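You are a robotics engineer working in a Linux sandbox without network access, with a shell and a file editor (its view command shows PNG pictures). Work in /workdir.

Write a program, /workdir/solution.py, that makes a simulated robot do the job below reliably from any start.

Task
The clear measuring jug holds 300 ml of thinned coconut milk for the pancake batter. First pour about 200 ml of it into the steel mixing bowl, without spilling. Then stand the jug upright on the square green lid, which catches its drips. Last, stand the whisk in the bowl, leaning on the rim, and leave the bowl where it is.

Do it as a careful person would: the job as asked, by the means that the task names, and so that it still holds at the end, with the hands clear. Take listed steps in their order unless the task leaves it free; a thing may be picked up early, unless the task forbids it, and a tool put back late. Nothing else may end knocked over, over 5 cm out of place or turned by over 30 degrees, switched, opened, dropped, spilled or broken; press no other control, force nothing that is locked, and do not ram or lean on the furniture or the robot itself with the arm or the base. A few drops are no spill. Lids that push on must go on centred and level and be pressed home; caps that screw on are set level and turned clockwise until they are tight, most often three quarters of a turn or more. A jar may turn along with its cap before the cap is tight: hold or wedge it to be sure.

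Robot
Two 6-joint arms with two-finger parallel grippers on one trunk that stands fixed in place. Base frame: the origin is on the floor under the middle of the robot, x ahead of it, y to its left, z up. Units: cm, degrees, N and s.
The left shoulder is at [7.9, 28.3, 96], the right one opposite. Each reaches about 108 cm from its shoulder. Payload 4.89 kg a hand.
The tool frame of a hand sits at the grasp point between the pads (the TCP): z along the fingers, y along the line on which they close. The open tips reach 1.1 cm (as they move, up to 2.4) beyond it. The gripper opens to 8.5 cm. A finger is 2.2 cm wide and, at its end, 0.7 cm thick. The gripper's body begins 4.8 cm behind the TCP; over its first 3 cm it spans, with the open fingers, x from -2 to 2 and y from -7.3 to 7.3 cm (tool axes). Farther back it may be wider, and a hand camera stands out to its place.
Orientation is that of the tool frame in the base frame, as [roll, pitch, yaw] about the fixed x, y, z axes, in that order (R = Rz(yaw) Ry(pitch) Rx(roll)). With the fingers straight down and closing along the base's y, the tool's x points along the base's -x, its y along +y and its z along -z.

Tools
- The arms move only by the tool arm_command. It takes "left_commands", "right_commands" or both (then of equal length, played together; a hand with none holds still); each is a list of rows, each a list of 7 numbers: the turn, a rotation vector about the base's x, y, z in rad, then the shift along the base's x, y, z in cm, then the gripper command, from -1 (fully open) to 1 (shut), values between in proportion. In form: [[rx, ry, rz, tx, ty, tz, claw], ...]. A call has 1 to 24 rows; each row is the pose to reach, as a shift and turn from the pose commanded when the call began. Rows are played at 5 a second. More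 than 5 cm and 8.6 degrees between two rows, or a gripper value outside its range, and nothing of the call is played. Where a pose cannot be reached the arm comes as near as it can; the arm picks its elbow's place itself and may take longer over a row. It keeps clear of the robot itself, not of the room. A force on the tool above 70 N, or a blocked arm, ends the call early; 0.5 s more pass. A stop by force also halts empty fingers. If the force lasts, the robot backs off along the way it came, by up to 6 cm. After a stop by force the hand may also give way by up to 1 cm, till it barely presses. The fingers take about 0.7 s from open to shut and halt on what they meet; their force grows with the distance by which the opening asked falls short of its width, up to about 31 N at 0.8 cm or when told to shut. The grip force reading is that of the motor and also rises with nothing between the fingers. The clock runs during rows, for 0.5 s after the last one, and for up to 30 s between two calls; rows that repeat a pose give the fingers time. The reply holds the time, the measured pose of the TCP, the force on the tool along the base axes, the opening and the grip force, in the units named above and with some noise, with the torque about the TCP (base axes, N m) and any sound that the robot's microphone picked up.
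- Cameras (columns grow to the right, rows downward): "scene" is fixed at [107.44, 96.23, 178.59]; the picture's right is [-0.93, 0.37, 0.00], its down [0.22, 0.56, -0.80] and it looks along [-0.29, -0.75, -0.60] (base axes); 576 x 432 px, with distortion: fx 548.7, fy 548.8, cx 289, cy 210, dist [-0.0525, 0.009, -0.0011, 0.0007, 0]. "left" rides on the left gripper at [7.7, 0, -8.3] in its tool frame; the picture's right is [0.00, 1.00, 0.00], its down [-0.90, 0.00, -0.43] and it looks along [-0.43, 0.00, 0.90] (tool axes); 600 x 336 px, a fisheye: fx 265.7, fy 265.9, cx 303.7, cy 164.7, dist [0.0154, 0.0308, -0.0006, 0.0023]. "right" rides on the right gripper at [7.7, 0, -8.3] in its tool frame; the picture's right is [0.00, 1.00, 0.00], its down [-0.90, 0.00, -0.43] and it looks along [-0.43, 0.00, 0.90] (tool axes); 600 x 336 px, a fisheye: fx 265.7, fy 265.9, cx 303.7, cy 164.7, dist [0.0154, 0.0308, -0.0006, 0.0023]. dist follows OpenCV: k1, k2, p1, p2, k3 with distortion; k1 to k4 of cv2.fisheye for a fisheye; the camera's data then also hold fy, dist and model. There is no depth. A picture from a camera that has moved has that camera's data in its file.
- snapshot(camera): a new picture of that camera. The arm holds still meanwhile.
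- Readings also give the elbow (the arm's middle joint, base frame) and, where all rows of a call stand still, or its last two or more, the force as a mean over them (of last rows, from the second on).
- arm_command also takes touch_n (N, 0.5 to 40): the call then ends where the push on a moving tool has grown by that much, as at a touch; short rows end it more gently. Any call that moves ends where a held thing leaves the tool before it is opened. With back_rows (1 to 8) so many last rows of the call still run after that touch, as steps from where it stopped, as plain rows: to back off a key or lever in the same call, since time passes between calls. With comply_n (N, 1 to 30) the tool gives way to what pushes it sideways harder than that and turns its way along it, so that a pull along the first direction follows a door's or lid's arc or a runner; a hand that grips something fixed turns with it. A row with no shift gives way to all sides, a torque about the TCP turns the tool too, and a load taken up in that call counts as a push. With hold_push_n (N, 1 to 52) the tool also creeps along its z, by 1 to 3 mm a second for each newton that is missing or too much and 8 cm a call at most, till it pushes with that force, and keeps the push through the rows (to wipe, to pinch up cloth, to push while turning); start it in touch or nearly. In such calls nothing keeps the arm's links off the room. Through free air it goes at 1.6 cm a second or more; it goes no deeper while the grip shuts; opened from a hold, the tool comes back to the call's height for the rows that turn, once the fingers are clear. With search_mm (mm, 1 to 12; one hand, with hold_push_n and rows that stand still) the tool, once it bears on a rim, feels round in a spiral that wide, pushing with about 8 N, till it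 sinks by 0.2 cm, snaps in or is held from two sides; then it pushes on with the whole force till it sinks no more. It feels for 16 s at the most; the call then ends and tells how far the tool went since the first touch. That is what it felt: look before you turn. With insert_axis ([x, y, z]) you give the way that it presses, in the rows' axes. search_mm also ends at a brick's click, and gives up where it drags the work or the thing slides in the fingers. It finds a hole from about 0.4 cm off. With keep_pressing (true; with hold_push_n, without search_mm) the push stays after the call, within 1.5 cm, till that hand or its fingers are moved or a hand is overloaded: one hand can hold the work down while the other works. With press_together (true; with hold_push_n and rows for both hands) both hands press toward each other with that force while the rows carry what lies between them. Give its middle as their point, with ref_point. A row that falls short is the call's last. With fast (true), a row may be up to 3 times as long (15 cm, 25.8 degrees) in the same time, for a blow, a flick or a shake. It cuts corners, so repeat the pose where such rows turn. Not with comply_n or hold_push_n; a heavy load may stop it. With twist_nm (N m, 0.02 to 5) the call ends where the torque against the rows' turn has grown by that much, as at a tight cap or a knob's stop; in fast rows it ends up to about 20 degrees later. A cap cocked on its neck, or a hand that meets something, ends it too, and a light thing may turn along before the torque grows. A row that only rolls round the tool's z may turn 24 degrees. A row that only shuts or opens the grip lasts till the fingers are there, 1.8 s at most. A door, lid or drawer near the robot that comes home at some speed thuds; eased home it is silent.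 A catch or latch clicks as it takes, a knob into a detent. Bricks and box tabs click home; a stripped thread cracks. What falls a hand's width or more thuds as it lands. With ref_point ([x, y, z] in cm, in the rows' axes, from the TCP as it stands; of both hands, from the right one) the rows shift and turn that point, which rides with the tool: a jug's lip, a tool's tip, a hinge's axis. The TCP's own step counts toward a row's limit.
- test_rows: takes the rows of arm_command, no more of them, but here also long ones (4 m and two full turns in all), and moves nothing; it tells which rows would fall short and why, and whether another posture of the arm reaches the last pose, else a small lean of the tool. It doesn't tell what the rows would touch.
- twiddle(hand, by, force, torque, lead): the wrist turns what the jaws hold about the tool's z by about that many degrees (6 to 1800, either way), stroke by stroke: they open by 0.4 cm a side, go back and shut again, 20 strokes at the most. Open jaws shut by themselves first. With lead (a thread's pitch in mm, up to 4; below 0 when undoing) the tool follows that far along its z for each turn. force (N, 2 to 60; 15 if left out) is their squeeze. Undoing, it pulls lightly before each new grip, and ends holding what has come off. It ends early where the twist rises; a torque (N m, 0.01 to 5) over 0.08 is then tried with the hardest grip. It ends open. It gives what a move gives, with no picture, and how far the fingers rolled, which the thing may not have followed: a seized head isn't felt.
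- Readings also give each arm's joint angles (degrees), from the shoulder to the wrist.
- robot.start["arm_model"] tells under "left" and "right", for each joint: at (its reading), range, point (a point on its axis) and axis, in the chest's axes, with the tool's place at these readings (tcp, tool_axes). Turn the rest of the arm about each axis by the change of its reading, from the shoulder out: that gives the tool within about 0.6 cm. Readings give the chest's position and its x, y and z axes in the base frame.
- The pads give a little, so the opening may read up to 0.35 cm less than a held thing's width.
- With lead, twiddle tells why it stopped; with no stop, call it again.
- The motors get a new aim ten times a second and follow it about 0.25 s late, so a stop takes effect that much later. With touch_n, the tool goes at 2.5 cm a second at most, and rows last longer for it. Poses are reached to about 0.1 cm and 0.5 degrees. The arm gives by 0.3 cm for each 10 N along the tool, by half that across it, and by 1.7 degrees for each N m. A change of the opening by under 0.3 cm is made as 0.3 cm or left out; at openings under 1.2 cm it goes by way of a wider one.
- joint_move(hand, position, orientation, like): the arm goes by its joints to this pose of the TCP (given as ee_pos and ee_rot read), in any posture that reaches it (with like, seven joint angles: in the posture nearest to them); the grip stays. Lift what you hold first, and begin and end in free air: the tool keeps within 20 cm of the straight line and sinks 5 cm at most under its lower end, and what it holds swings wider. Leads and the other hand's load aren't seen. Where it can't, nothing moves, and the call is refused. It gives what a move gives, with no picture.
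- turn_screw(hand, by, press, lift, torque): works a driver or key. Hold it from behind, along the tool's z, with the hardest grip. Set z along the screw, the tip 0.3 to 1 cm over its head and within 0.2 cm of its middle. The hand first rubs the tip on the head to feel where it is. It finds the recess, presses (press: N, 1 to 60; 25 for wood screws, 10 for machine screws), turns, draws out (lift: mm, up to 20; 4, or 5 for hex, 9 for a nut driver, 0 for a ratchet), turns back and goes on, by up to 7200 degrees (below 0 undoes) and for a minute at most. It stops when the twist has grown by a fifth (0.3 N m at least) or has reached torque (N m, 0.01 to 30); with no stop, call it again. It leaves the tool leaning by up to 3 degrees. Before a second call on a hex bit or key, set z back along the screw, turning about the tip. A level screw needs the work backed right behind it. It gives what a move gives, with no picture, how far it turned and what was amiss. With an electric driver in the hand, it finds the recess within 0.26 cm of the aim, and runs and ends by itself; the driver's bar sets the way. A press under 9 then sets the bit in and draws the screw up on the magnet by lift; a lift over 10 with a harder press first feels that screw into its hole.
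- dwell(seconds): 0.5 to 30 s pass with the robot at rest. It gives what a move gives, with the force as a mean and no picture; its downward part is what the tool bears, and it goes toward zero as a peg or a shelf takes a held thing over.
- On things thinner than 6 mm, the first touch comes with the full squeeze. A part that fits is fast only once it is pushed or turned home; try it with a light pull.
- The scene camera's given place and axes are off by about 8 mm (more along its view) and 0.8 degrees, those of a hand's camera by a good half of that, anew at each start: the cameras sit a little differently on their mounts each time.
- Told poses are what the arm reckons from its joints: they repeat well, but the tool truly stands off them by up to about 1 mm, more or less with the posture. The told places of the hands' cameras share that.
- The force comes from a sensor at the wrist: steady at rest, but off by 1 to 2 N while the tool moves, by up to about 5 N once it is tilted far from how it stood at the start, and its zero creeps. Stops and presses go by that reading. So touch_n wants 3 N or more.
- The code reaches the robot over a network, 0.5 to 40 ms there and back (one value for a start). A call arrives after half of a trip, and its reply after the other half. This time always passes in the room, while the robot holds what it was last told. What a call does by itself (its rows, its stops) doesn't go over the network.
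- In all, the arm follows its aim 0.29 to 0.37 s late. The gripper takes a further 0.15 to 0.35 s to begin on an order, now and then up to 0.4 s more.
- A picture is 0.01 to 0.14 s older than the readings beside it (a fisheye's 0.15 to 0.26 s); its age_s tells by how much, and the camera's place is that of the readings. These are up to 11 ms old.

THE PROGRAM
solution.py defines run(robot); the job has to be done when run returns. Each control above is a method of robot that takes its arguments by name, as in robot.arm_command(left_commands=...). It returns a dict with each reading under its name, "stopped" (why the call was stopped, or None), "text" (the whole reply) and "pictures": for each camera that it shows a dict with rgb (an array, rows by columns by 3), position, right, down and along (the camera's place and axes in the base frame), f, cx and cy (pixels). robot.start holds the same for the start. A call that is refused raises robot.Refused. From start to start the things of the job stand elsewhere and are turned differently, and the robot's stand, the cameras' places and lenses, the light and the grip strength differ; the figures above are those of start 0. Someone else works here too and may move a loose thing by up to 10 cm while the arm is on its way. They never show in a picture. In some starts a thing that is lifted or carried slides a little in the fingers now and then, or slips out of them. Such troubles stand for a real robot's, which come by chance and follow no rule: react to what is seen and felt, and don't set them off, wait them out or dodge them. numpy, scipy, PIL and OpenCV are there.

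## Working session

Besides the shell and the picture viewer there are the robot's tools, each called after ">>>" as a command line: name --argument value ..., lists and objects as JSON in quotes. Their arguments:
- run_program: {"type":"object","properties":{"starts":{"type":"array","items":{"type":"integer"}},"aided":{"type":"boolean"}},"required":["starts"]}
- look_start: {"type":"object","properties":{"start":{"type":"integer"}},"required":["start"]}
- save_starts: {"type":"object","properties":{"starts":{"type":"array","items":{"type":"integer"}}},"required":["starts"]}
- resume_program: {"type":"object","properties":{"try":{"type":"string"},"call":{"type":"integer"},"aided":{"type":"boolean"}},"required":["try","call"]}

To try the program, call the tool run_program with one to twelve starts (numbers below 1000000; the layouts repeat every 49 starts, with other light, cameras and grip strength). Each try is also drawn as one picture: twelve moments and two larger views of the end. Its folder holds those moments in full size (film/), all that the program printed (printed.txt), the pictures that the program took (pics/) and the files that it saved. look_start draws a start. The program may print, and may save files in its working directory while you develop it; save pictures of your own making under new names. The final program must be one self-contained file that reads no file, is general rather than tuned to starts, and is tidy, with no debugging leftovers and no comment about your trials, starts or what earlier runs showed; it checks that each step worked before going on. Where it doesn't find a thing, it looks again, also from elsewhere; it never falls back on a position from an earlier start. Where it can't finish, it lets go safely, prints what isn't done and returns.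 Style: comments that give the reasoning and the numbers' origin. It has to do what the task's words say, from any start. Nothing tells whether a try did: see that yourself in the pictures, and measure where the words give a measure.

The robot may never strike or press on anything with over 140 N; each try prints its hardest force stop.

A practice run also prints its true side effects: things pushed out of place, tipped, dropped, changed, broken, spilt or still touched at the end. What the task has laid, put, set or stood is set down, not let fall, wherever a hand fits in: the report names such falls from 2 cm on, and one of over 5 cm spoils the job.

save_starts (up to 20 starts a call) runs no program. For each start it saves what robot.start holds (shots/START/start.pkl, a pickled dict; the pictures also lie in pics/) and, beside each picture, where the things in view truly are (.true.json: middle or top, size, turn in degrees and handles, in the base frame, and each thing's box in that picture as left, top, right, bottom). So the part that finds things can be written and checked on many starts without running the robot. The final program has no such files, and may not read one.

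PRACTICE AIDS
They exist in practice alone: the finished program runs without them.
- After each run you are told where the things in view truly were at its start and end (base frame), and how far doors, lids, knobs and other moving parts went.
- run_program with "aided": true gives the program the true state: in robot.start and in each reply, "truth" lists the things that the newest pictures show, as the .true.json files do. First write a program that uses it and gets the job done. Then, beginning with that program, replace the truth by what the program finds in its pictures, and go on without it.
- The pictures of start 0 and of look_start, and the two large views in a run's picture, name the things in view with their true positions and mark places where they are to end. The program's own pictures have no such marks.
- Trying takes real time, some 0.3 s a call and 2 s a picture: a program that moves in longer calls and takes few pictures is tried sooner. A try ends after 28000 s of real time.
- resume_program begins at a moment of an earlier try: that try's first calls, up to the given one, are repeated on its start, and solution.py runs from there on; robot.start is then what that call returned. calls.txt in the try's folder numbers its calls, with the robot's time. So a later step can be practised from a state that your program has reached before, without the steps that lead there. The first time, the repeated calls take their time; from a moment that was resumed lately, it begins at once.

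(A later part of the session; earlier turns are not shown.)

View /workdir/v/q1.png

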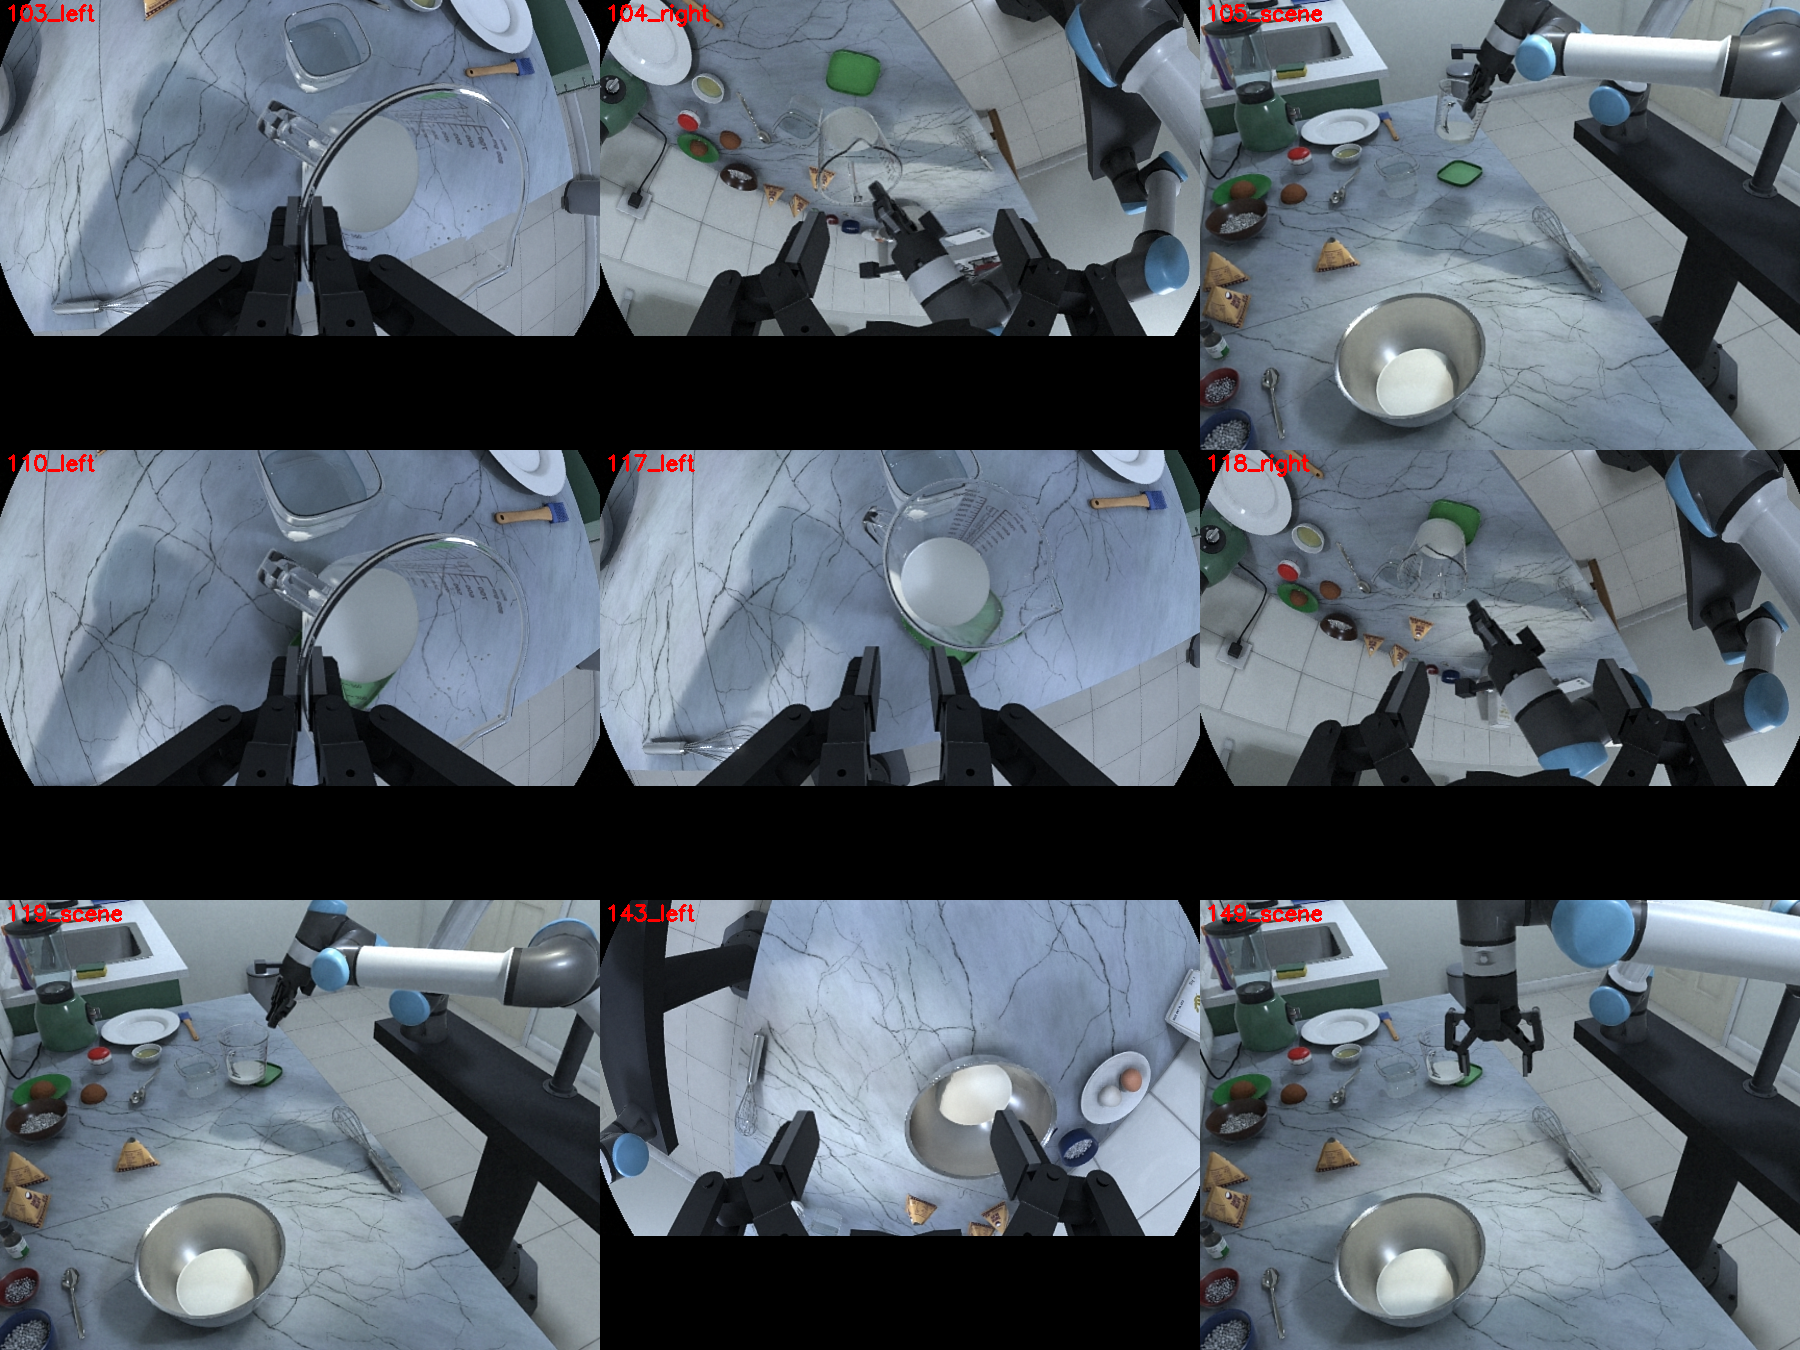

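```bash
cd /workdir; python3 - <<'E'
import cv2,numpy as np
d='runs/033_start504179/pics/'
names=['000_scene','030_scene','040_scene','060_scene','084_scene','105_scene','119_scene','200_scene']
T=[]
for n in names:
    im=cv2.imread(d+n+'.png')[90:230,150:350]; im=cv2.resize(im,None,fx=2.2,fy=2.2,interpolation=cv2.INTER_CUBIC)
    cv2.putText(im,n,(5,20),0,.7,(0,0,255),2); cv2.drawMarker(im,(220,170),(0,0,255),0,10); T.append(im)
cv2.imwrite('v/q2.png',np.vstack([np.hstack(T[i:i+4]) for i in (0,4)]))
E
cat src/2*.py src/3*.py | head -520
```

```text
# ---------------------------------------------------------------- the arms

class Kinematics:
    """Closed-form kinematics of one arm in the posture it starts in: elbow up, wrist not flipped."""

    # Distances between the joint axes of robot.start["arm_model"]: upper arm, forearm, the wrist's
    # offset from the arm's plane, first to last wrist joint, and from there to the TCP.
    UPPER, FORE, OFFSET, WRIST, HAND = 42.5, 39.2, 13.4, 10.0, 24.2
    # Balls (x, y, z, radius) round the half-open gripper in its own frame: pads, knuckles, body, camera.
    GRIPPER = np.array([[0, 2.6, 0.7, 1.7], [0, -2.6, 0.7, 1.7], [0, 4.2, -6.5, 2.8], [0, -4.2, -6.5, 2.8],
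                        [0, 0, -11, 4.5], [0, 0, -17, 4.5], [7.7, 0, -9.5, 3.0]])

    def __init__(self, model, chest):
        self.base = np.add(model["point"][0], chest)
        self.mirror = np.sign(model["axis"][0][2])
        self.limits = np.delete(model["range"], 2, axis=0)  # the third of the seven readings is a dummy

    def plane(self, azimuth):
        ahead = np.stack([np.cos(azimuth), np.sin(azimuth), 0 * azimuth], -1)
        return ahead, np.cross(UP, ahead)

    def forward(self, joints):
        q = np.radians(joints)
        ahead, side = self.plane(self.mirror * q[0])
        upper, fore, link = (ahead * np.sin(a) + UP * np.cos(a)
                             for a in (q[1], q[1] + q[2], q[1] + q[2] - q[3] + np.pi / 2))
        z = self.mirror * np.cos(q[4]) * side + np.sin(q[4]) * np.cross(side, link)
        x = -link * np.cos(q[5]) - np.cross(z, link) * np.sin(self.mirror * q[5])
        position = (self.base + self.UPPER * upper + self.FORE * fore + self.mirror * self.OFFSET * side
                    + self.WRIST * link + self.HAND * z)
        return pose(position, np.column_stack([x, np.cross(z, x), z]))

    def inverse(self, tools):
        """For tool poses: the joint angles, the reach left over, and the elbow and wrist points."""
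        x, z = tools[..., :3, 0], tools[..., :3, 2]
        wrist = tools[..., :3, 3] - self.HAND * z - self.base
        radius = np.maximum(np.hypot(wrist[..., 0], wrist[..., 1]), self.OFFSET)
        azimuth = np.arctan2(wrist[..., 1], wrist[..., 0]) - self.mirror * np.arcsin(self.OFFSET / radius)
        ahead, side = self.plane(azimuth)
        link = unit(np.cross(z, side))
        knee = wrist - self.WRIST * link
        out, high = np.sum(knee * ahead, -1), knee[..., 2]
        span = np.hypot(out, high)
        bend = np.arccos(np.clip((span ** 2 - self.UPPER ** 2 - self.FORE ** 2) / (2 * self.UPPER * self.FORE), -1, 1))
        lean = np.arctan2(out, high) - np.arctan2(self.FORE * np.sin(bend), self.UPPER + self.FORE * np.cos(bend))
        pitch = lean + bend + np.pi / 2 - np.arctan2(np.sum(link * ahead, -1), link[..., 2])
        swing = np.arccos(np.clip(self.mirror * np.sum(z * side, -1), -1, 1))
        roll = self.mirror * np.arctan2(np.sum(np.cross(x, link) * z, -1), -np.sum(link * x, -1))
        joints = np.degrees(np.stack([self.mirror * azimuth, lean, bend, pitch, swing, roll], -1))
        middle = self.limits[3].mean()
        joints[..., 3] = wrap(joints[..., 3] - middle) + middle
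        elbow = self.UPPER * (ahead * np.sin(lean)[..., None] + UP * np.cos(lean)[..., None])
        forearm_end = knee - self.mirror * self.OFFSET * side
        points = np.stack([elbow, forearm_end, knee, wrist], -2) + self.base
        return joints, self.UPPER + self.FORE - span, points

    def room(self, tools, obstacles=()):
        """How easily the arm takes these poses: the least of its margins, in cm; below 0 it doesn't.

        Obstacles are upright cylinders (x, y, radius, height). Three degrees of a joint count as 1 cm.
        """
        tools = np.asarray(tools)
        joints, reach, points = self.inverse(tools)
        to_limit = np.minimum(joints - self.limits[:, 0], self.limits[:, 1] - joints).min(-1)
        to_singular = 90 - np.abs(joints[..., 4] - 90)
        centres = np.einsum("...ij,kj->...ki", tools[..., :3, :3], self.GRIPPER[:, :3]) + tools[..., None, :3, 3]
        to_forearm = distance_to_segment(centres, points[..., :1, :], points[..., 1:2, :]) - self.GRIPPER[:, 3] - 6
        centres = np.concatenate([centres, points[..., 1:, :]], -2)
        radii = np.r_[self.GRIPPER[:, 3], 7, 7, 7]  # the wrist's housings with their caps
        above = centres[..., 2] - COUNTER
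        to_shelf = np.maximum(SHELF_FRONT - centres[..., 0], SHELF_UNDERSIDE - centres[..., 2]) - radii
        margins = [reach - 0.6, (to_limit - 3) / 3, (to_singular - 20) / 3, to_forearm.min(-1), to_shelf.min(-1),
                   3 * (above - radii)[..., 2:].min(-1)]  # only the pads may come down to the counter
        for x, y, radius, height in obstacles:
            beside = np.hypot(centres[..., 0] - x, centres[..., 1] - y) - radius
            gap = np.hypot(np.maximum(beside, 0), np.maximum(above - height, 0)) - radii
            margins.append(3 * gap.min(-1))  # a third as much room to a thing is as good
        return np.min(margins, axis=0)

    def room_along(self, tools, obstacles=()):
        """The same for a whole path, on which the last joint must not leap across its dead zone."""
        tools = np.asarray(tools)
        roll = self.inverse(tools)[0][..., 5]
        leaps = (np.abs(np.diff(roll, axis=-1)) > 150).any(-1)
        return np.where(leaps, -99.0, self.room(tools, obstacles).min(-1))


class Arm:
    """One arm: keeps track of the pose last commanded, since rows are given relative to that."""

    def __init__(self, robot, side):
        self.robot, self.side = robot, side
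        self.model = Kinematics(robot.start["arm_model"][side], robot.start["chest position"])
        self.reply = robot.start
        self.aim = self.measured
        self.claw = -1.0

    def reading(self, name):
        return self.reply[f"{self.side}_{name}"]

    @property
    def measured(self):
        rotation = Rotation.from_euler("xyz", self.reading("ee_rot"), degrees=True)
        return pose(self.reading("ee_pos"), rotation.as_matrix())

    @property
    def joints(self):
        return self.model.inverse(self.aim)[0]

    def play(self, poses, **options):
        """Play rows. Returns whether a touch that was asked for ended them; other stops are trouble."""
        while poses:
            # Up to 24 rows a call, and fewer where their rotation vectors would grow past a quarter turn.
            part = list(itertools.takewhile(lambda p: np.linalg.norm(turn_between(self.aim, p)) < 1.6, poses[:24]))
            poses = poses[len(part):]
            rows = [np.r_[turn_between(self.aim, p), p[:3, 3] - self.aim[:3, 3], self.claw].tolist() for p in part]
            try:
                self.reply = self.robot.arm_command(**{self.side + "_commands": rows}, **options)
            except self.robot.Refused as refusal:
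                raise Trouble(f"the {self.side} arm refused: {refusal}") from refusal
            self.aim = part[-1]
            stopped = self.reply["stopped"]
            if stopped or "out of reach" in self.reply["text"]:
                self.aim = self.measured  # the robot goes on from where it got to
                if stopped and "touch_n" in options:
                    return True
                if stopped or np.linalg.norm((part[-1] - self.aim)[:3, 3]) > 1:
                    raise Trouble(f"the {self.side} arm stopped: {stopped or 'out of reach'}")
        return False

    def move(self, *keys, cm=4.5, degrees=7.5, **options):
        return self.play(paced([self.aim, *keys], cm, degrees), **options)

    def rest(self, seconds=0.5):
        self.reply = self.robot.dwell(seconds=seconds)

    def open_to(self, width):
        claw = 1 - 2 * width / WIDEST
        if claw != self.claw:
            self.claw = claw
            self.play([self.aim] * 3)

    def raised(self, tool, rise, obstacles):
        """The pose this much higher, and nearer the shoulder if reach is short there."""
        inward = unit((self.model.base - tool[:3, 3]) * [1, 1, 0])
        return max((shift(*(max(rise, 0) * (UP + share * inward))) @ tool for share in (0, 0.3, 0.6)),
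                   key=lambda high: min(self.model.room(high, obstacles), ENOUGH))

    def travel(self, goal, obstacles):
        """Take the empty hand to a goal: up, across over all things, and down again.

        Across it goes by its joints, which keeps them within their limits, if need be with the arm drawn in.
        """
        if np.allclose(goal, self.aim, atol=1e-3):
            return
        if np.linalg.norm((goal - self.aim)[:3, 3]) < 3 and np.linalg.norm(turn_between(self.aim, goal)) < 0.25:
            self.move(goal)
            return
        # The pads keep 7 cm over the tallest thing, and over the 16 cm of the small things on the counter.
        over = COUNTER + max([16] + [height for *_, height in obstacles]) + 7
        highs = [self.raised(tool, over - tool[2, 3], obstacles) for tool in (self.aim, goal)]
        start, end = self.model.inverse(np.array(highs))[0]
        drawn_in = np.r_[(start[0] + end[0]) / 2, 0, 88, 88, 90, (start[5] + end[5]) / 2]
        ends = self.model.room([self.aim, goal], obstacles).min()
        for stations in ([start, end], [start, drawn_in, end]):
            keys = [self.model.forward(a + (b - a) * share)
                    for a, b in zip(stations, stations[1:]) for share in np.linspace(0, 1, 25)]
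            if self.model.room(keys, obstacles).min() >= min(ends, 0) and min(k[2, 3] for k in keys) > over - 3:
                self.move(*keys, goal)
                return
        raise Trouble(f"the {self.side} arm has no free way")


# ---------------------------------------------------------------- cameras

MOUNT = shift(7.7, 0, -8.3) @ turn("y", -25.5) @ turn("z", 90)  # a hand's camera in its tool's frame
WORKTOP = ((44, 118), (-62, 62))  # the stretch of counter that the arms can work on


def blurred(image, sigma):
    return cv2.GaussianBlur(image, (0, 0), sigma)


def slopes(image):
    return cv2.Sobel(image, -1, 1, 0, scale=1 / 8), cv2.Sobel(image, -1, 0, 1, scale=1 / 8)


def level_grid(extent, step, height):
    """Points on a level plane this high over the counter; x grows with the column, y with the row."""
    x, y = np.meshgrid(np.arange(*extent[0], step), np.arange(*extent[1], step))
    return np.stack([x, y, np.full_like(x, COUNTER + height)], -1)


class View:
    """One picture with its camera. Pixels that show the robot's own fingers, or nothing, are NaN."""

    def __init__(self, name, picture, opening=None):
        self.name, self.picture, self.opening = name, picture, opening
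        self.told = pose(picture["position"], np.column_stack([picture["right"], picture["down"], picture["along"]]))
        self.camera = self.told
        self.slopes = functools.cache(lambda kind: slopes(blurred(self.image(kind), 0.7)))

    def correct(self, error):
        """Take the camera to sit this much off its told place."""
        self.camera = self.told @ error

    def image(self, kind):
        """The picture as logarithms, so that an edge counts the same in light and shade.

        The milk is lighter than the bluish counter or, where that shines, at least warmer in colour.
        The lid stands out by green against the rest, and the jug's lettering by red against green.
        """
        red, green, blue = np.moveaxis(self.picture["rgb"] + np.float32(12), -1, 0)  # the 12 damps dark grain
        value = {"grey": (red + green + blue) / 3, "warm": red ** 2.1 / blue ** 1.4,
                 "green": 2 * green / (red + blue), "red": red / green}[kind]
        return np.where(self.blind_spots(), np.nan, np.log(value))

    def blind_spots(self):
        mask = np.zeros(self.picture["rgb"].shape[:2], np.uint8)
        if self.opening is None:
            return mask
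        # The fisheye's image circle ends 66 degrees off its axis.
        rows, columns = np.indices(mask.shape)
        mask[np.hypot(columns - self.picture["cx"], rows - self.picture["cy"]) > 1.15 * self.picture["f"]] = 1
        # A finger's outline (y, z) on the side that faces the camera; the tip moves back as it opens.
        half, tip = self.opening / 2, np.interp(self.opening, [2.5, 4.5, 8.5], [2.4, 2.15, 1.1])
        outline = np.array([[half, tip], [half + 0.8, tip], [half + 1.5, tip - 0.9], [half + 1.6, tip - 3.9],
                            [half + 3.6, tip - 4.2], [max(7.3, half + 4.3), -6.8], [half / 2, -6.8],
                            [0.78 * half, tip - 5], [0.78 * half, tip - 2.2], [half, tip]])
        outline = np.concatenate([np.linspace(a, b, 8) for a, b in zip(outline, outline[1:])])
        fingers = np.zeros_like(mask)
        for side in (1, -1):
            points = np.column_stack([np.full(len(outline), 1.1), side * outline[:, 0], outline[:, 1]])
            cv2.fillPoly(fingers, [self.project(apply(self.told @ np.linalg.inv(MOUNT), points)).astype(np.int32)], 1)
        return mask | cv2.dilate(fingers, np.ones((5, 5), np.uint8))

    def project(self, points):
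        """Pixels (column, row) of points, by OpenCV's lens models."""
        x, y, z = np.moveaxis((points - self.camera[:3, 3]) @ self.camera[:3, :3], -1, 0)
        k = self.picture["dist"]
        if self.picture["model"] == "fisheye":
            radius = np.hypot(x, y) + 1e-9
            angle = np.arctan2(radius, z)
            scale = angle * np.polyval([*k[3::-1], 1], angle ** 2) / radius
            x, y = x * scale, y * scale
        else:
            x, y = x / z, y / z
            square = x * x + y * y
            scale = np.polyval([k[4], k[1], k[0], 1], square) + 2 * k[2] * y + 2 * k[3] * x
            x, y = x * scale + k[3] * square, y * scale + k[2] * square
        return np.stack([self.picture["cx"] + self.picture["f"] * x, self.picture["cy"] + self.picture["fy"] * y], -1)

    def pixel_size(self, points):
        return np.linalg.norm(points - self.camera[:3, 3], axis=-1) / self.picture["f"]

    def sample(self, image, points):
        """What an image of this view shows at a two-dimensional array of points."""
        return cv2.remap(image, self.project(points).astype(np.float32), None, cv2.INTER_LINEAR, borderValue=np.nan)

    def plan(self, image, grid):
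        """The image as seen from straight above on a level grid, first smoothed to the grid's step."""
        step = grid[0, 1, 0] - grid[0, 0, 0]
        return self.sample(blurred(image, max(0.5, 0.4 * step / self.pixel_size(grid).min())), grid)


def vein_matches(plans, grid):
    """Spots of the marble's pattern that two views both show: the views' numbers, and where each has it."""
    half, play = 14, 40  # in steps of the grid: patches of 6 cm, and the 8 cm that 2 degrees make in a far view
    size = 2 * (half + play) + 1
    for (i, first), (j, second) in itertools.combinations(enumerate(plans), 2):
        both = cv2.erode(np.isfinite(first + second).astype(np.uint8), np.ones((2 * half + 1,) * 2), borderValue=0)
        first, second = np.nan_to_num(first), np.nan_to_num(second)
        corners = cv2.goodFeaturesToTrack(first, 120, 0.01, half, mask=both, blockSize=half)
        second = np.pad(second, half + play)
        for column, row in [] if corners is None else corners[:, 0].astype(int):
            patch = first[row - half:row + half + 1, column - half:column + half + 1]
            scores = cv2.matchTemplate(second[row:row + size, column:column + size], patch, cv2.TM_CCOEFF_NORMED)
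            _, best, _, (x, y) = cv2.minMaxLoc(scores[1:-1, 1:-1])
            if best > 0.6 and best >= scores.max():
                near = scores[y:y + 3, x:x + 3]
                off = np.array([x + vertex(*near[1]), y + vertex(*near[:, 1]), 0]) + [1 - play, 1 - play, 0]
                yield i, j, grid[row, column], grid[row, column] + off * (grid[0, 1, 0] - grid[0, 0, 0])


def vertex(before, peak, after):
    """Where the parabola through three evenly spaced values has its top, counted from the middle one."""
    return np.clip((before - after) / np.minimum(2 * (before - 2 * peak + after), -1e-9), -0.5, 0.5)


def mounting_errors(views):
    """How each camera sits off its told place: the errors under which all views agree about the counter."""
    grid = level_grid(WORKTOP, 0.2, 0)
    plans = [view.plan(view.image("grey"), grid) for view in views]
    plans = [np.tanh((plan - blurred(plan, 2.5)) / 0.05) for plan in plans]  # fine pattern, all equally strong
    matches = list(vein_matches(plans, grid))
    names = sorted({view.name for view in views})
    if len(matches) < 30:
        return {name: np.eye(4) for name in names}
    which = np.array([match[:2] for match in matches])
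    spots = np.array([match[2:] for match in matches])
    told = np.array([view.told for view in views])
    rays = np.einsum("mpi,mpij->mpj", spots - told[which, :3, 3], told[which, :3, :3])
    spread = np.linalg.norm(rays, axis=-1).max(-1, keepdims=True) / 600  # half a pixel or so
    # The maker's figures for how far off the cameras are, in cm and degrees.
    likely = np.array([[0.8] * 6 if name == "scene" else [0.45] * 6 for name in names])

    def misfits(errors):
        errors = errors.reshape(-1, 6)
        cameras = np.array([view.told @ nudge(errors[names.index(view.name)]) for view in views])[which]
        eyes, ways = cameras[..., :3, 3], np.einsum("mpij,mpj->mpi", cameras[..., :3, :3], rays)
        hits = eyes + ways * (COUNTER - eyes[..., 2:]) / ways[..., 2:]
        return np.r_[((hits[:, 0] - hits[:, 1])[:, :2] / spread).ravel(), (errors / likely / 2).ravel()]

    errors = np.zeros(likely.size)
    for scale in (20, 8, 3, 1):  # narrowing in on the matches that really lie on the counter
        errors = least_squares(misfits, errors, loss="cauchy", f_scale=scale).x
    return {name: nudge(six) for name, six in zip(names, errors.reshape(-1, 6))}


# ---------------------------------------------------------------- what the things look like
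# Each shape gives the lines that a thing shows to an eye; their figures are the utensils' own measures.

# A line that a thing shows, in the base frame. It is looked for in one of a view's images, either as a
# band of some width in which anything may be light or dark, or (width 0) as an edge that is lighter inside.
Line = collections.namedtuple("Line", "points image width shown", defaults=[True])


def circle(radius, height, count):
    angles = np.linspace(0, 2 * np.pi, count, endpoint=False)
    return np.column_stack([radius * np.cos(angles), radius * np.sin(angles), np.full(count, height)])


def bowl_lines(place, eye, level):
    return [Line(apply(place, circle(radius, BOWL_HEIGHT - 0.1, 90)), "grey", 0.1) for radius in (10.7, BOWL_RIM)]


def lid_lines(place, eye, level):
    """The lid is a superellipse. Against the counter one sees its far side's top and its near side's foot."""
    ring = circle(1, 0, 80)
    ring *= LID_HALF / np.linalg.norm(ring, ord=4.6, axis=1, keepdims=True)
    near = np.sum(np.cross(np.gradient(ring, axis=0), UP) * (apply(np.linalg.inv(place), eye) - ring), 1) > 0
    return [Line(apply(place, ring + 1.05 * UP), "green", 0, ~near),
            Line(apply(place, ring + 0.15 * UP), "green", 0, near)]


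def milk_lines(place, eye, level):
    """The outline of the milk in the jug, whose surface lies this far over the middle of the jug's foot."""
    outward, up = circle(1, 0, 90), place[2, :3]
    foot = (JUG_INSIDE + 0.1) * outward + JUG_FLOOR * UP  # the white shows to the middle of the clear wall
    slope = UP + JUG_FLARE * outward
    depth = level - foot @ up
    on_wall = foot + slope * (depth / (slope @ up))[:, None]
    across = up * [1, 1, 0] / max(up[0] ** 2 + up[1] ** 2, 1e-9)
    surface = np.where(depth[:, None] > 0, on_wall, foot + depth[:, None] * across)  # tipped, it bares the floor
    near = np.sum((outward - JUG_FLARE * UP) * (apply(np.linalg.inv(place), eye) - foot), 1) > 0
    return [Line(apply(place, surface), "warm", 0, ~near | (depth < 0)),
            Line(apply(place, foot), "warm", 0, near & (depth > 0))]


def milk_volume(place, level):
    """The milk under that level, summed over 200 slices of the jug, each of them a segment of a circle."""
    up, rises = place[2, :3], (np.arange(200) + 0.5) / 200 * (JUG_HEIGHT - JUG_FLOOR)
    radii = JUG_INSIDE + JUG_FLARE * rises
    reach = np.clip((level - up[2] * (JUG_FLOOR + rises)) / max(np.hypot(up[0], up[1]), 0.02) / radii, -1, 1)
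    return np.mean(radii ** 2 * (np.arccos(-reach) + reach * np.sqrt(1 - reach ** 2))) * (JUG_HEIGHT - JUG_FLOOR)


def milk_level(place, volume):
    return brentq(lambda level: milk_volume(place, level) - max(volume, 1), -10, 15)


def scale_lines(place, eye, level):
    """The scales printed on both sides of the jug, each two rails with lettering between, unless seen edge-on."""
    heights = np.linspace(4.3, 10.5, 10)
    rail = np.column_stack([JUG_INSIDE + 0.3 + JUG_FLARE * (heights - JUG_FLOOR), 0 * heights, heights])
    frames = [place @ turn("z", side + off) for side in (90, -90) for off in (-8.4, 0, 8.4)]
    return [Line(apply(frame, rail), "grey", 0.12, abs(unit(apply(np.linalg.inv(frame), eye) - rail)[:, 0]) > 0.2)
            for frame in frames]


def jug_lines(place, eye, level):
    """The clear jug shows by its rim, the V of its spout, its handle, its print and the milk."""
    rim = circle(JUG_RIM, JUG_HEIGHT - 0.1, 110)[5:-4]
    across = np.linspace(-1.5, 1.5, 20)
    spout = np.column_stack([np.minimum(JUG_LIP - 1.2 * abs(across), JUG_LIP - 0.2), across, 0 * across + rim[0, 2]])
    handle = [np.linspace([-6.8, side, 10.4], [-9.2, side, 10.2], 8) for side in (-0.65, 0.65)]
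    heights = np.linspace(3, 10, 16)
    bow = np.interp(heights, [3, 5, 7.5, 9.3, 10], [-6.5, -8.3, -9.3, -9.3, -9])
    ear = np.column_stack([bow, 0 * heights, heights])
    return ([Line(apply(place, points), "grey", 0.14) for points in (rim, spout, *handle)]
            + [Line(apply(place, ear), "grey", 0.3)]
            + scale_lines(place, eye, level) + milk_lines(place, eye, level))


def whisk_lines(place, eye, level):
    """The whisk is all streaks: the sheen along its steel handle and the wires. Only the handle's ends run across."""
    lying = place @ shift(0, 0, 1.9) @ turn("y", -4.1)  # on the counter the axis rises toward the balloon
    axis = lying[:3, 0]
    aside = unit(np.cross(axis, eye - lying[:3, 3]))

    def outline(along, radii):
        return lying[:3, 3] + np.outer(along, axis) + np.outer(radii, aside)

    grip, wires = np.linspace(-12.7, -2.5, 16), np.r_[np.linspace(-1, 12, 14), 12.5, 13, 13.4, 13.8, 14.1, 14.3]
    balloon = np.interp(wires, [-1, 2, 5, 8, 10, 12, 13, 13.8, 14.4], [0.55, 1.15, 1.95, 2.5, 2.6, 2.3, 1.85, 1.2, 0.2])
    arc = np.linspace(-0.6, 0.6, 8)
    crown = np.sqrt(0.75 ** 2 - arc ** 2)[:, None] * np.cross(aside, axis)
    return ([Line(outline(grip, 0 * grip + side), "grey", 0.2) for side in (-0.8, -0.27, 0.27, 0.8)]
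            + [Line(outline(wires, balloon * side), "grey", 0.25) for side in (-0.95, -0.5, 0.5, 0.95)]
            + [Line(outline(0 * arc + end, arc) + crown, "grey", 0.15) for end in (-13.1, -1.7)])


SHAPES = {"bowl": bowl_lines, "lid": lid_lines, "jug": jug_lines, "whisk": whisk_lines}


# ---------------------------------------------------------------- finding things

GRAIN = 0.012  # a slope of the logarithmic images, per pixel, that is no more than the cameras' grain
Sighting = collections.namedtuple("Sighting", "place level score")


def line_profiles(view, line, offsets, moved=()):
    """For each visible point of a line: how much the picture looks like the line at these offsets across it,
    and the offsets that the moved copies of the line have there. Offsets are in cm at the point's distance."""
    pixels, size = view.project(line.points), view.pixel_size(line.points)
    along = unit(np.gradient(pixels, axis=0))
    across = along @ [[0, 1], [-1, 0]]
    spots = (pixels[:, None] + across[:, None] * (offsets / size[:, None])[..., None]).astype(np.float32)
    slope = np.stack([cv2.remap(part, spots, None, cv2.INTER_LINEAR, borderValue=np.nan)
                      for part in view.slopes(line.image)], -1)
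    crosswise, lengthwise = (np.einsum("pok,pk->po", slope, way) for way in (across, along))
    # A slope counts by its direction, and only by the logarithm of its strength, so faint lines count too.
    square = crosswise ** 2 + lengthwise ** 2
    match = np.log1p(square / GRAIN ** 2) * (crosswise ** 2 - lengthwise ** 2) / (square + GRAIN ** 2) / 4
    if not line.width:
        match *= crosswise < 0
    shown = line.shown & np.isfinite(match[:, len(offsets) // 2])
    match = gaussian_filter1d(np.nan_to_num(match), max(line.width, 0.04) / (offsets[1] - offsets[0]), axis=1)
    shifts = np.array([np.sum((view.project(copy.points) - pixels) * across, 1) * size for copy in moved])
    return match[shown], shifts.reshape(-1, len(pixels)).T[shown]


def agreement(view, line):
    """How much the picture looks like the line, at each of its visible points."""
    return line_profiles(view, line, np.linspace(-0.6, 0.6, 13))[0][:, 6]


def runs_on(views, whisk):
    """Whether the streaks run on where the whisk's handle should end: then they are some straight edge.

    A clear line that is crossed squarely counts about -1, the end of a real handle about 0.
    """
    ends = [agreement(view, whisk_lines(whisk.place, view.camera[:3, 3], 0)[-1]) for view in views]
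    return sum(end.sum() for end in ends) < -0.6 * sum(map(len, ends))


def shows_in_most(name, views, sighting):
    """Whether most of the views that have the place in sight agree. A plate, say, lies lower than the
    bowl's rim, and so passes for that from one or two spots only."""
    marks = [np.concatenate([agreement(view, line) for line in
                             SHAPES[name](sighting.place, view.camera[:3, 3], sighting.level)]) for view in views]
    votes = [mark.mean() > 0.6 * sighting.score for mark in marks if len(mark) > 20]
    return sum(votes) > len(votes) / 2


def facing(views, jug):
    """The jug that was sighted, turned to where its spout, handle and print agree best with the pictures."""
    def outlines(place):
        return sum(agreement(view, line).sum()
                   for view in views for line in jug_lines(place, view.camera[:3, 3], jug.level) if line.width)

    def lettering(place):
        """How much redder than its rails the lettering on the right side is; that on the left side is not."""
        total = 0
        for view in views:
            before, letters, after = scale_lines(place, view.camera[:3, 3], jug.level)[3:]
            red = view.sample(view.image("red"), np.array([before.points, letters.points, after.points]))
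            total += np.nansum(([-0.5, 1, -0.5] @ red) * letters.shown)
        return total

    # The rails look the same half a turn round. The factor makes the two measures about equally large.
    best = max((jug.place @ turn("z", angle) for angle in range(0, 360, 4)), key=outlines)
    return max(best, best @ turn("z", 180), key=lambda place: outlines(place) + 40 * lettering(place))


def fit(name, views, guess, level, spread, pivot=np.eye(4)):
    """The pose near a guess in which a thing's lines agree best with the pictures, and its milk's level.

    Spread tells how far off the guess may be: in shift and turn at the pivot (a frame on the thing), and in level.
    Random tries narrow in on the best ones, on profiles that sharpen as they do; a stray edge can't hold that up.
    """
    def state(change):
        return guess @ pivot @ nudge(change[:6] * spread[:6]) @ np.linalg.inv(pivot), level + change[6] * spread[6]

    def lines(change, view):
        place, height = state(change)
        return SHAPES[name](place, view.camera[:3, 3], height)

    random, spread = np.random.default_rng(0), np.array(spread)
    best, scatter = np.zeros(7), np.eye(7)
    offsets, step = np.linspace(-2.5, 2.5, 167, retstep=True)
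    for rounds in (5, 5, 8):
        start = best
        parts = [line_profiles(view, line, offsets, moved) for view in views
                 for line, *moved in zip(lines(start, view), *(lines(start + 0.05 * way, view) for way in np.eye(7)))]
        match, shifts = (np.concatenate(part).astype(np.float32) for part in zip(*parts))
        if len(match) < 20:
            return Sighting(guess, level, 0.0)
        rows = np.indices((len(match), 1000), np.float32)[0]
        for _ in range(rounds):
            tries = random.multivariate_normal(best, scatter, 1000)
            columns = (shifts @ (tries - start).T / (0.05 * step) + len(offsets) // 2).astype(np.float32)
            softened = gaussian_filter1d(match, 0.3 * np.median(columns.std(1)) + 0.1, axis=1)
            scores = cv2.remap(softened, columns, rows, cv2.INTER_LINEAR).mean(0)
            elite = np.argsort(0.002 * np.sum(tries ** 2, 1) - scores)[:80]
            best, scatter = tries[elite].mean(0), 1.3 * np.cov(tries[elite].T)
    return Sighting(*state(best), scores[elite].mean())
```

View /workdir/v/q2.png

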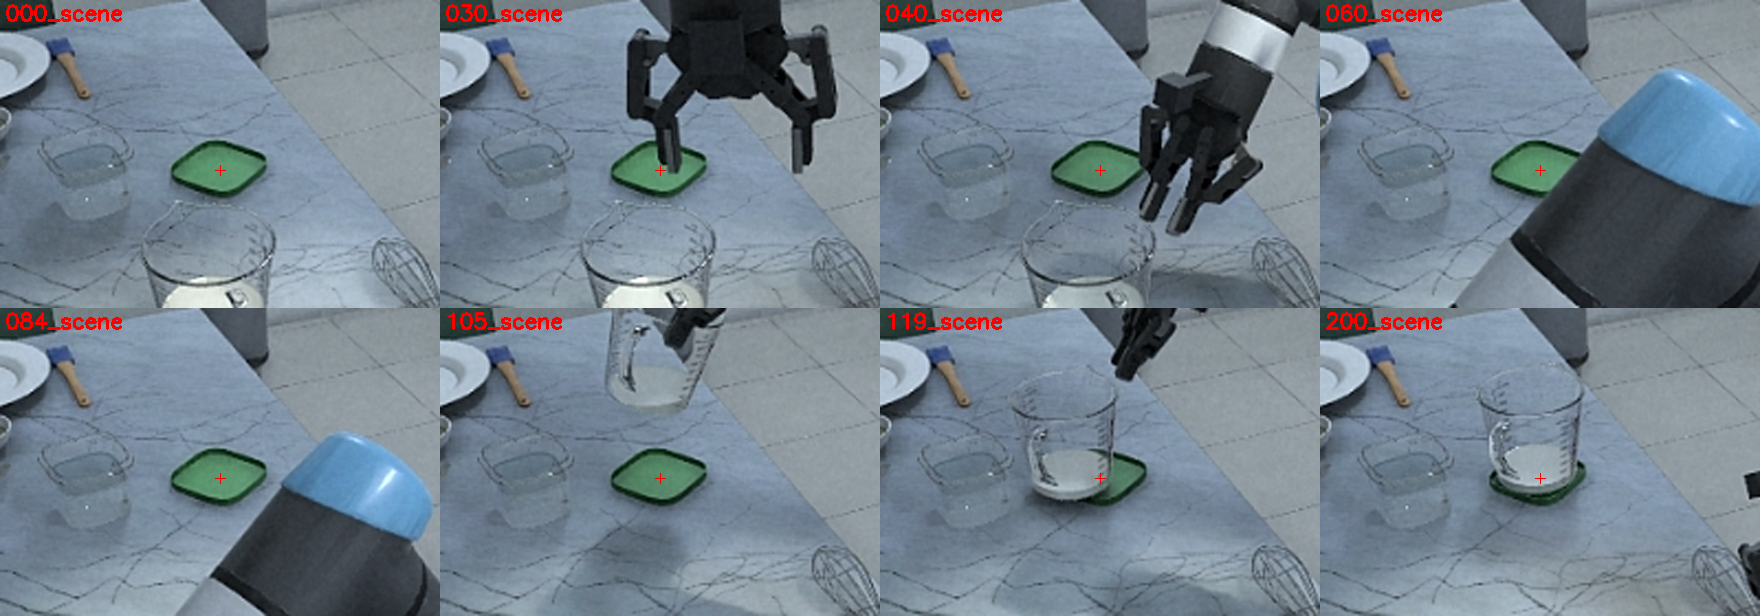

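```bash
cd /workdir; sed -n '/^def best_of/,$p' src/3*.py | head -220; ls src; python3 - <<'E'
import cv2,numpy as np
d='runs/033_start504179/pics/'
names=['049_left','058_left','067_left','069_left','080_left','082_left','092_left','103_left','110_left']
T=[]
for n in names:
    im=cv2.imread(d+n+'.png'); cv2.putText(im,n,(5,20),0,.7,(0,0,255),2); T.append(im)
cv2.imwrite('v/q3.png',np.vstack([np.hstack(T[i:i+3]) for i in (0,3,6)]))
E
```

```text
def best_of(sightings):
    return max(filter(None, sightings), key=lambda sighting: sighting.score, default=None)
00_head.py
10_geom.py
20_arm.py
30_view.py
32_shapes.py
34_fit.py
36_eyes.py
40_plan.py
50_job.py
```

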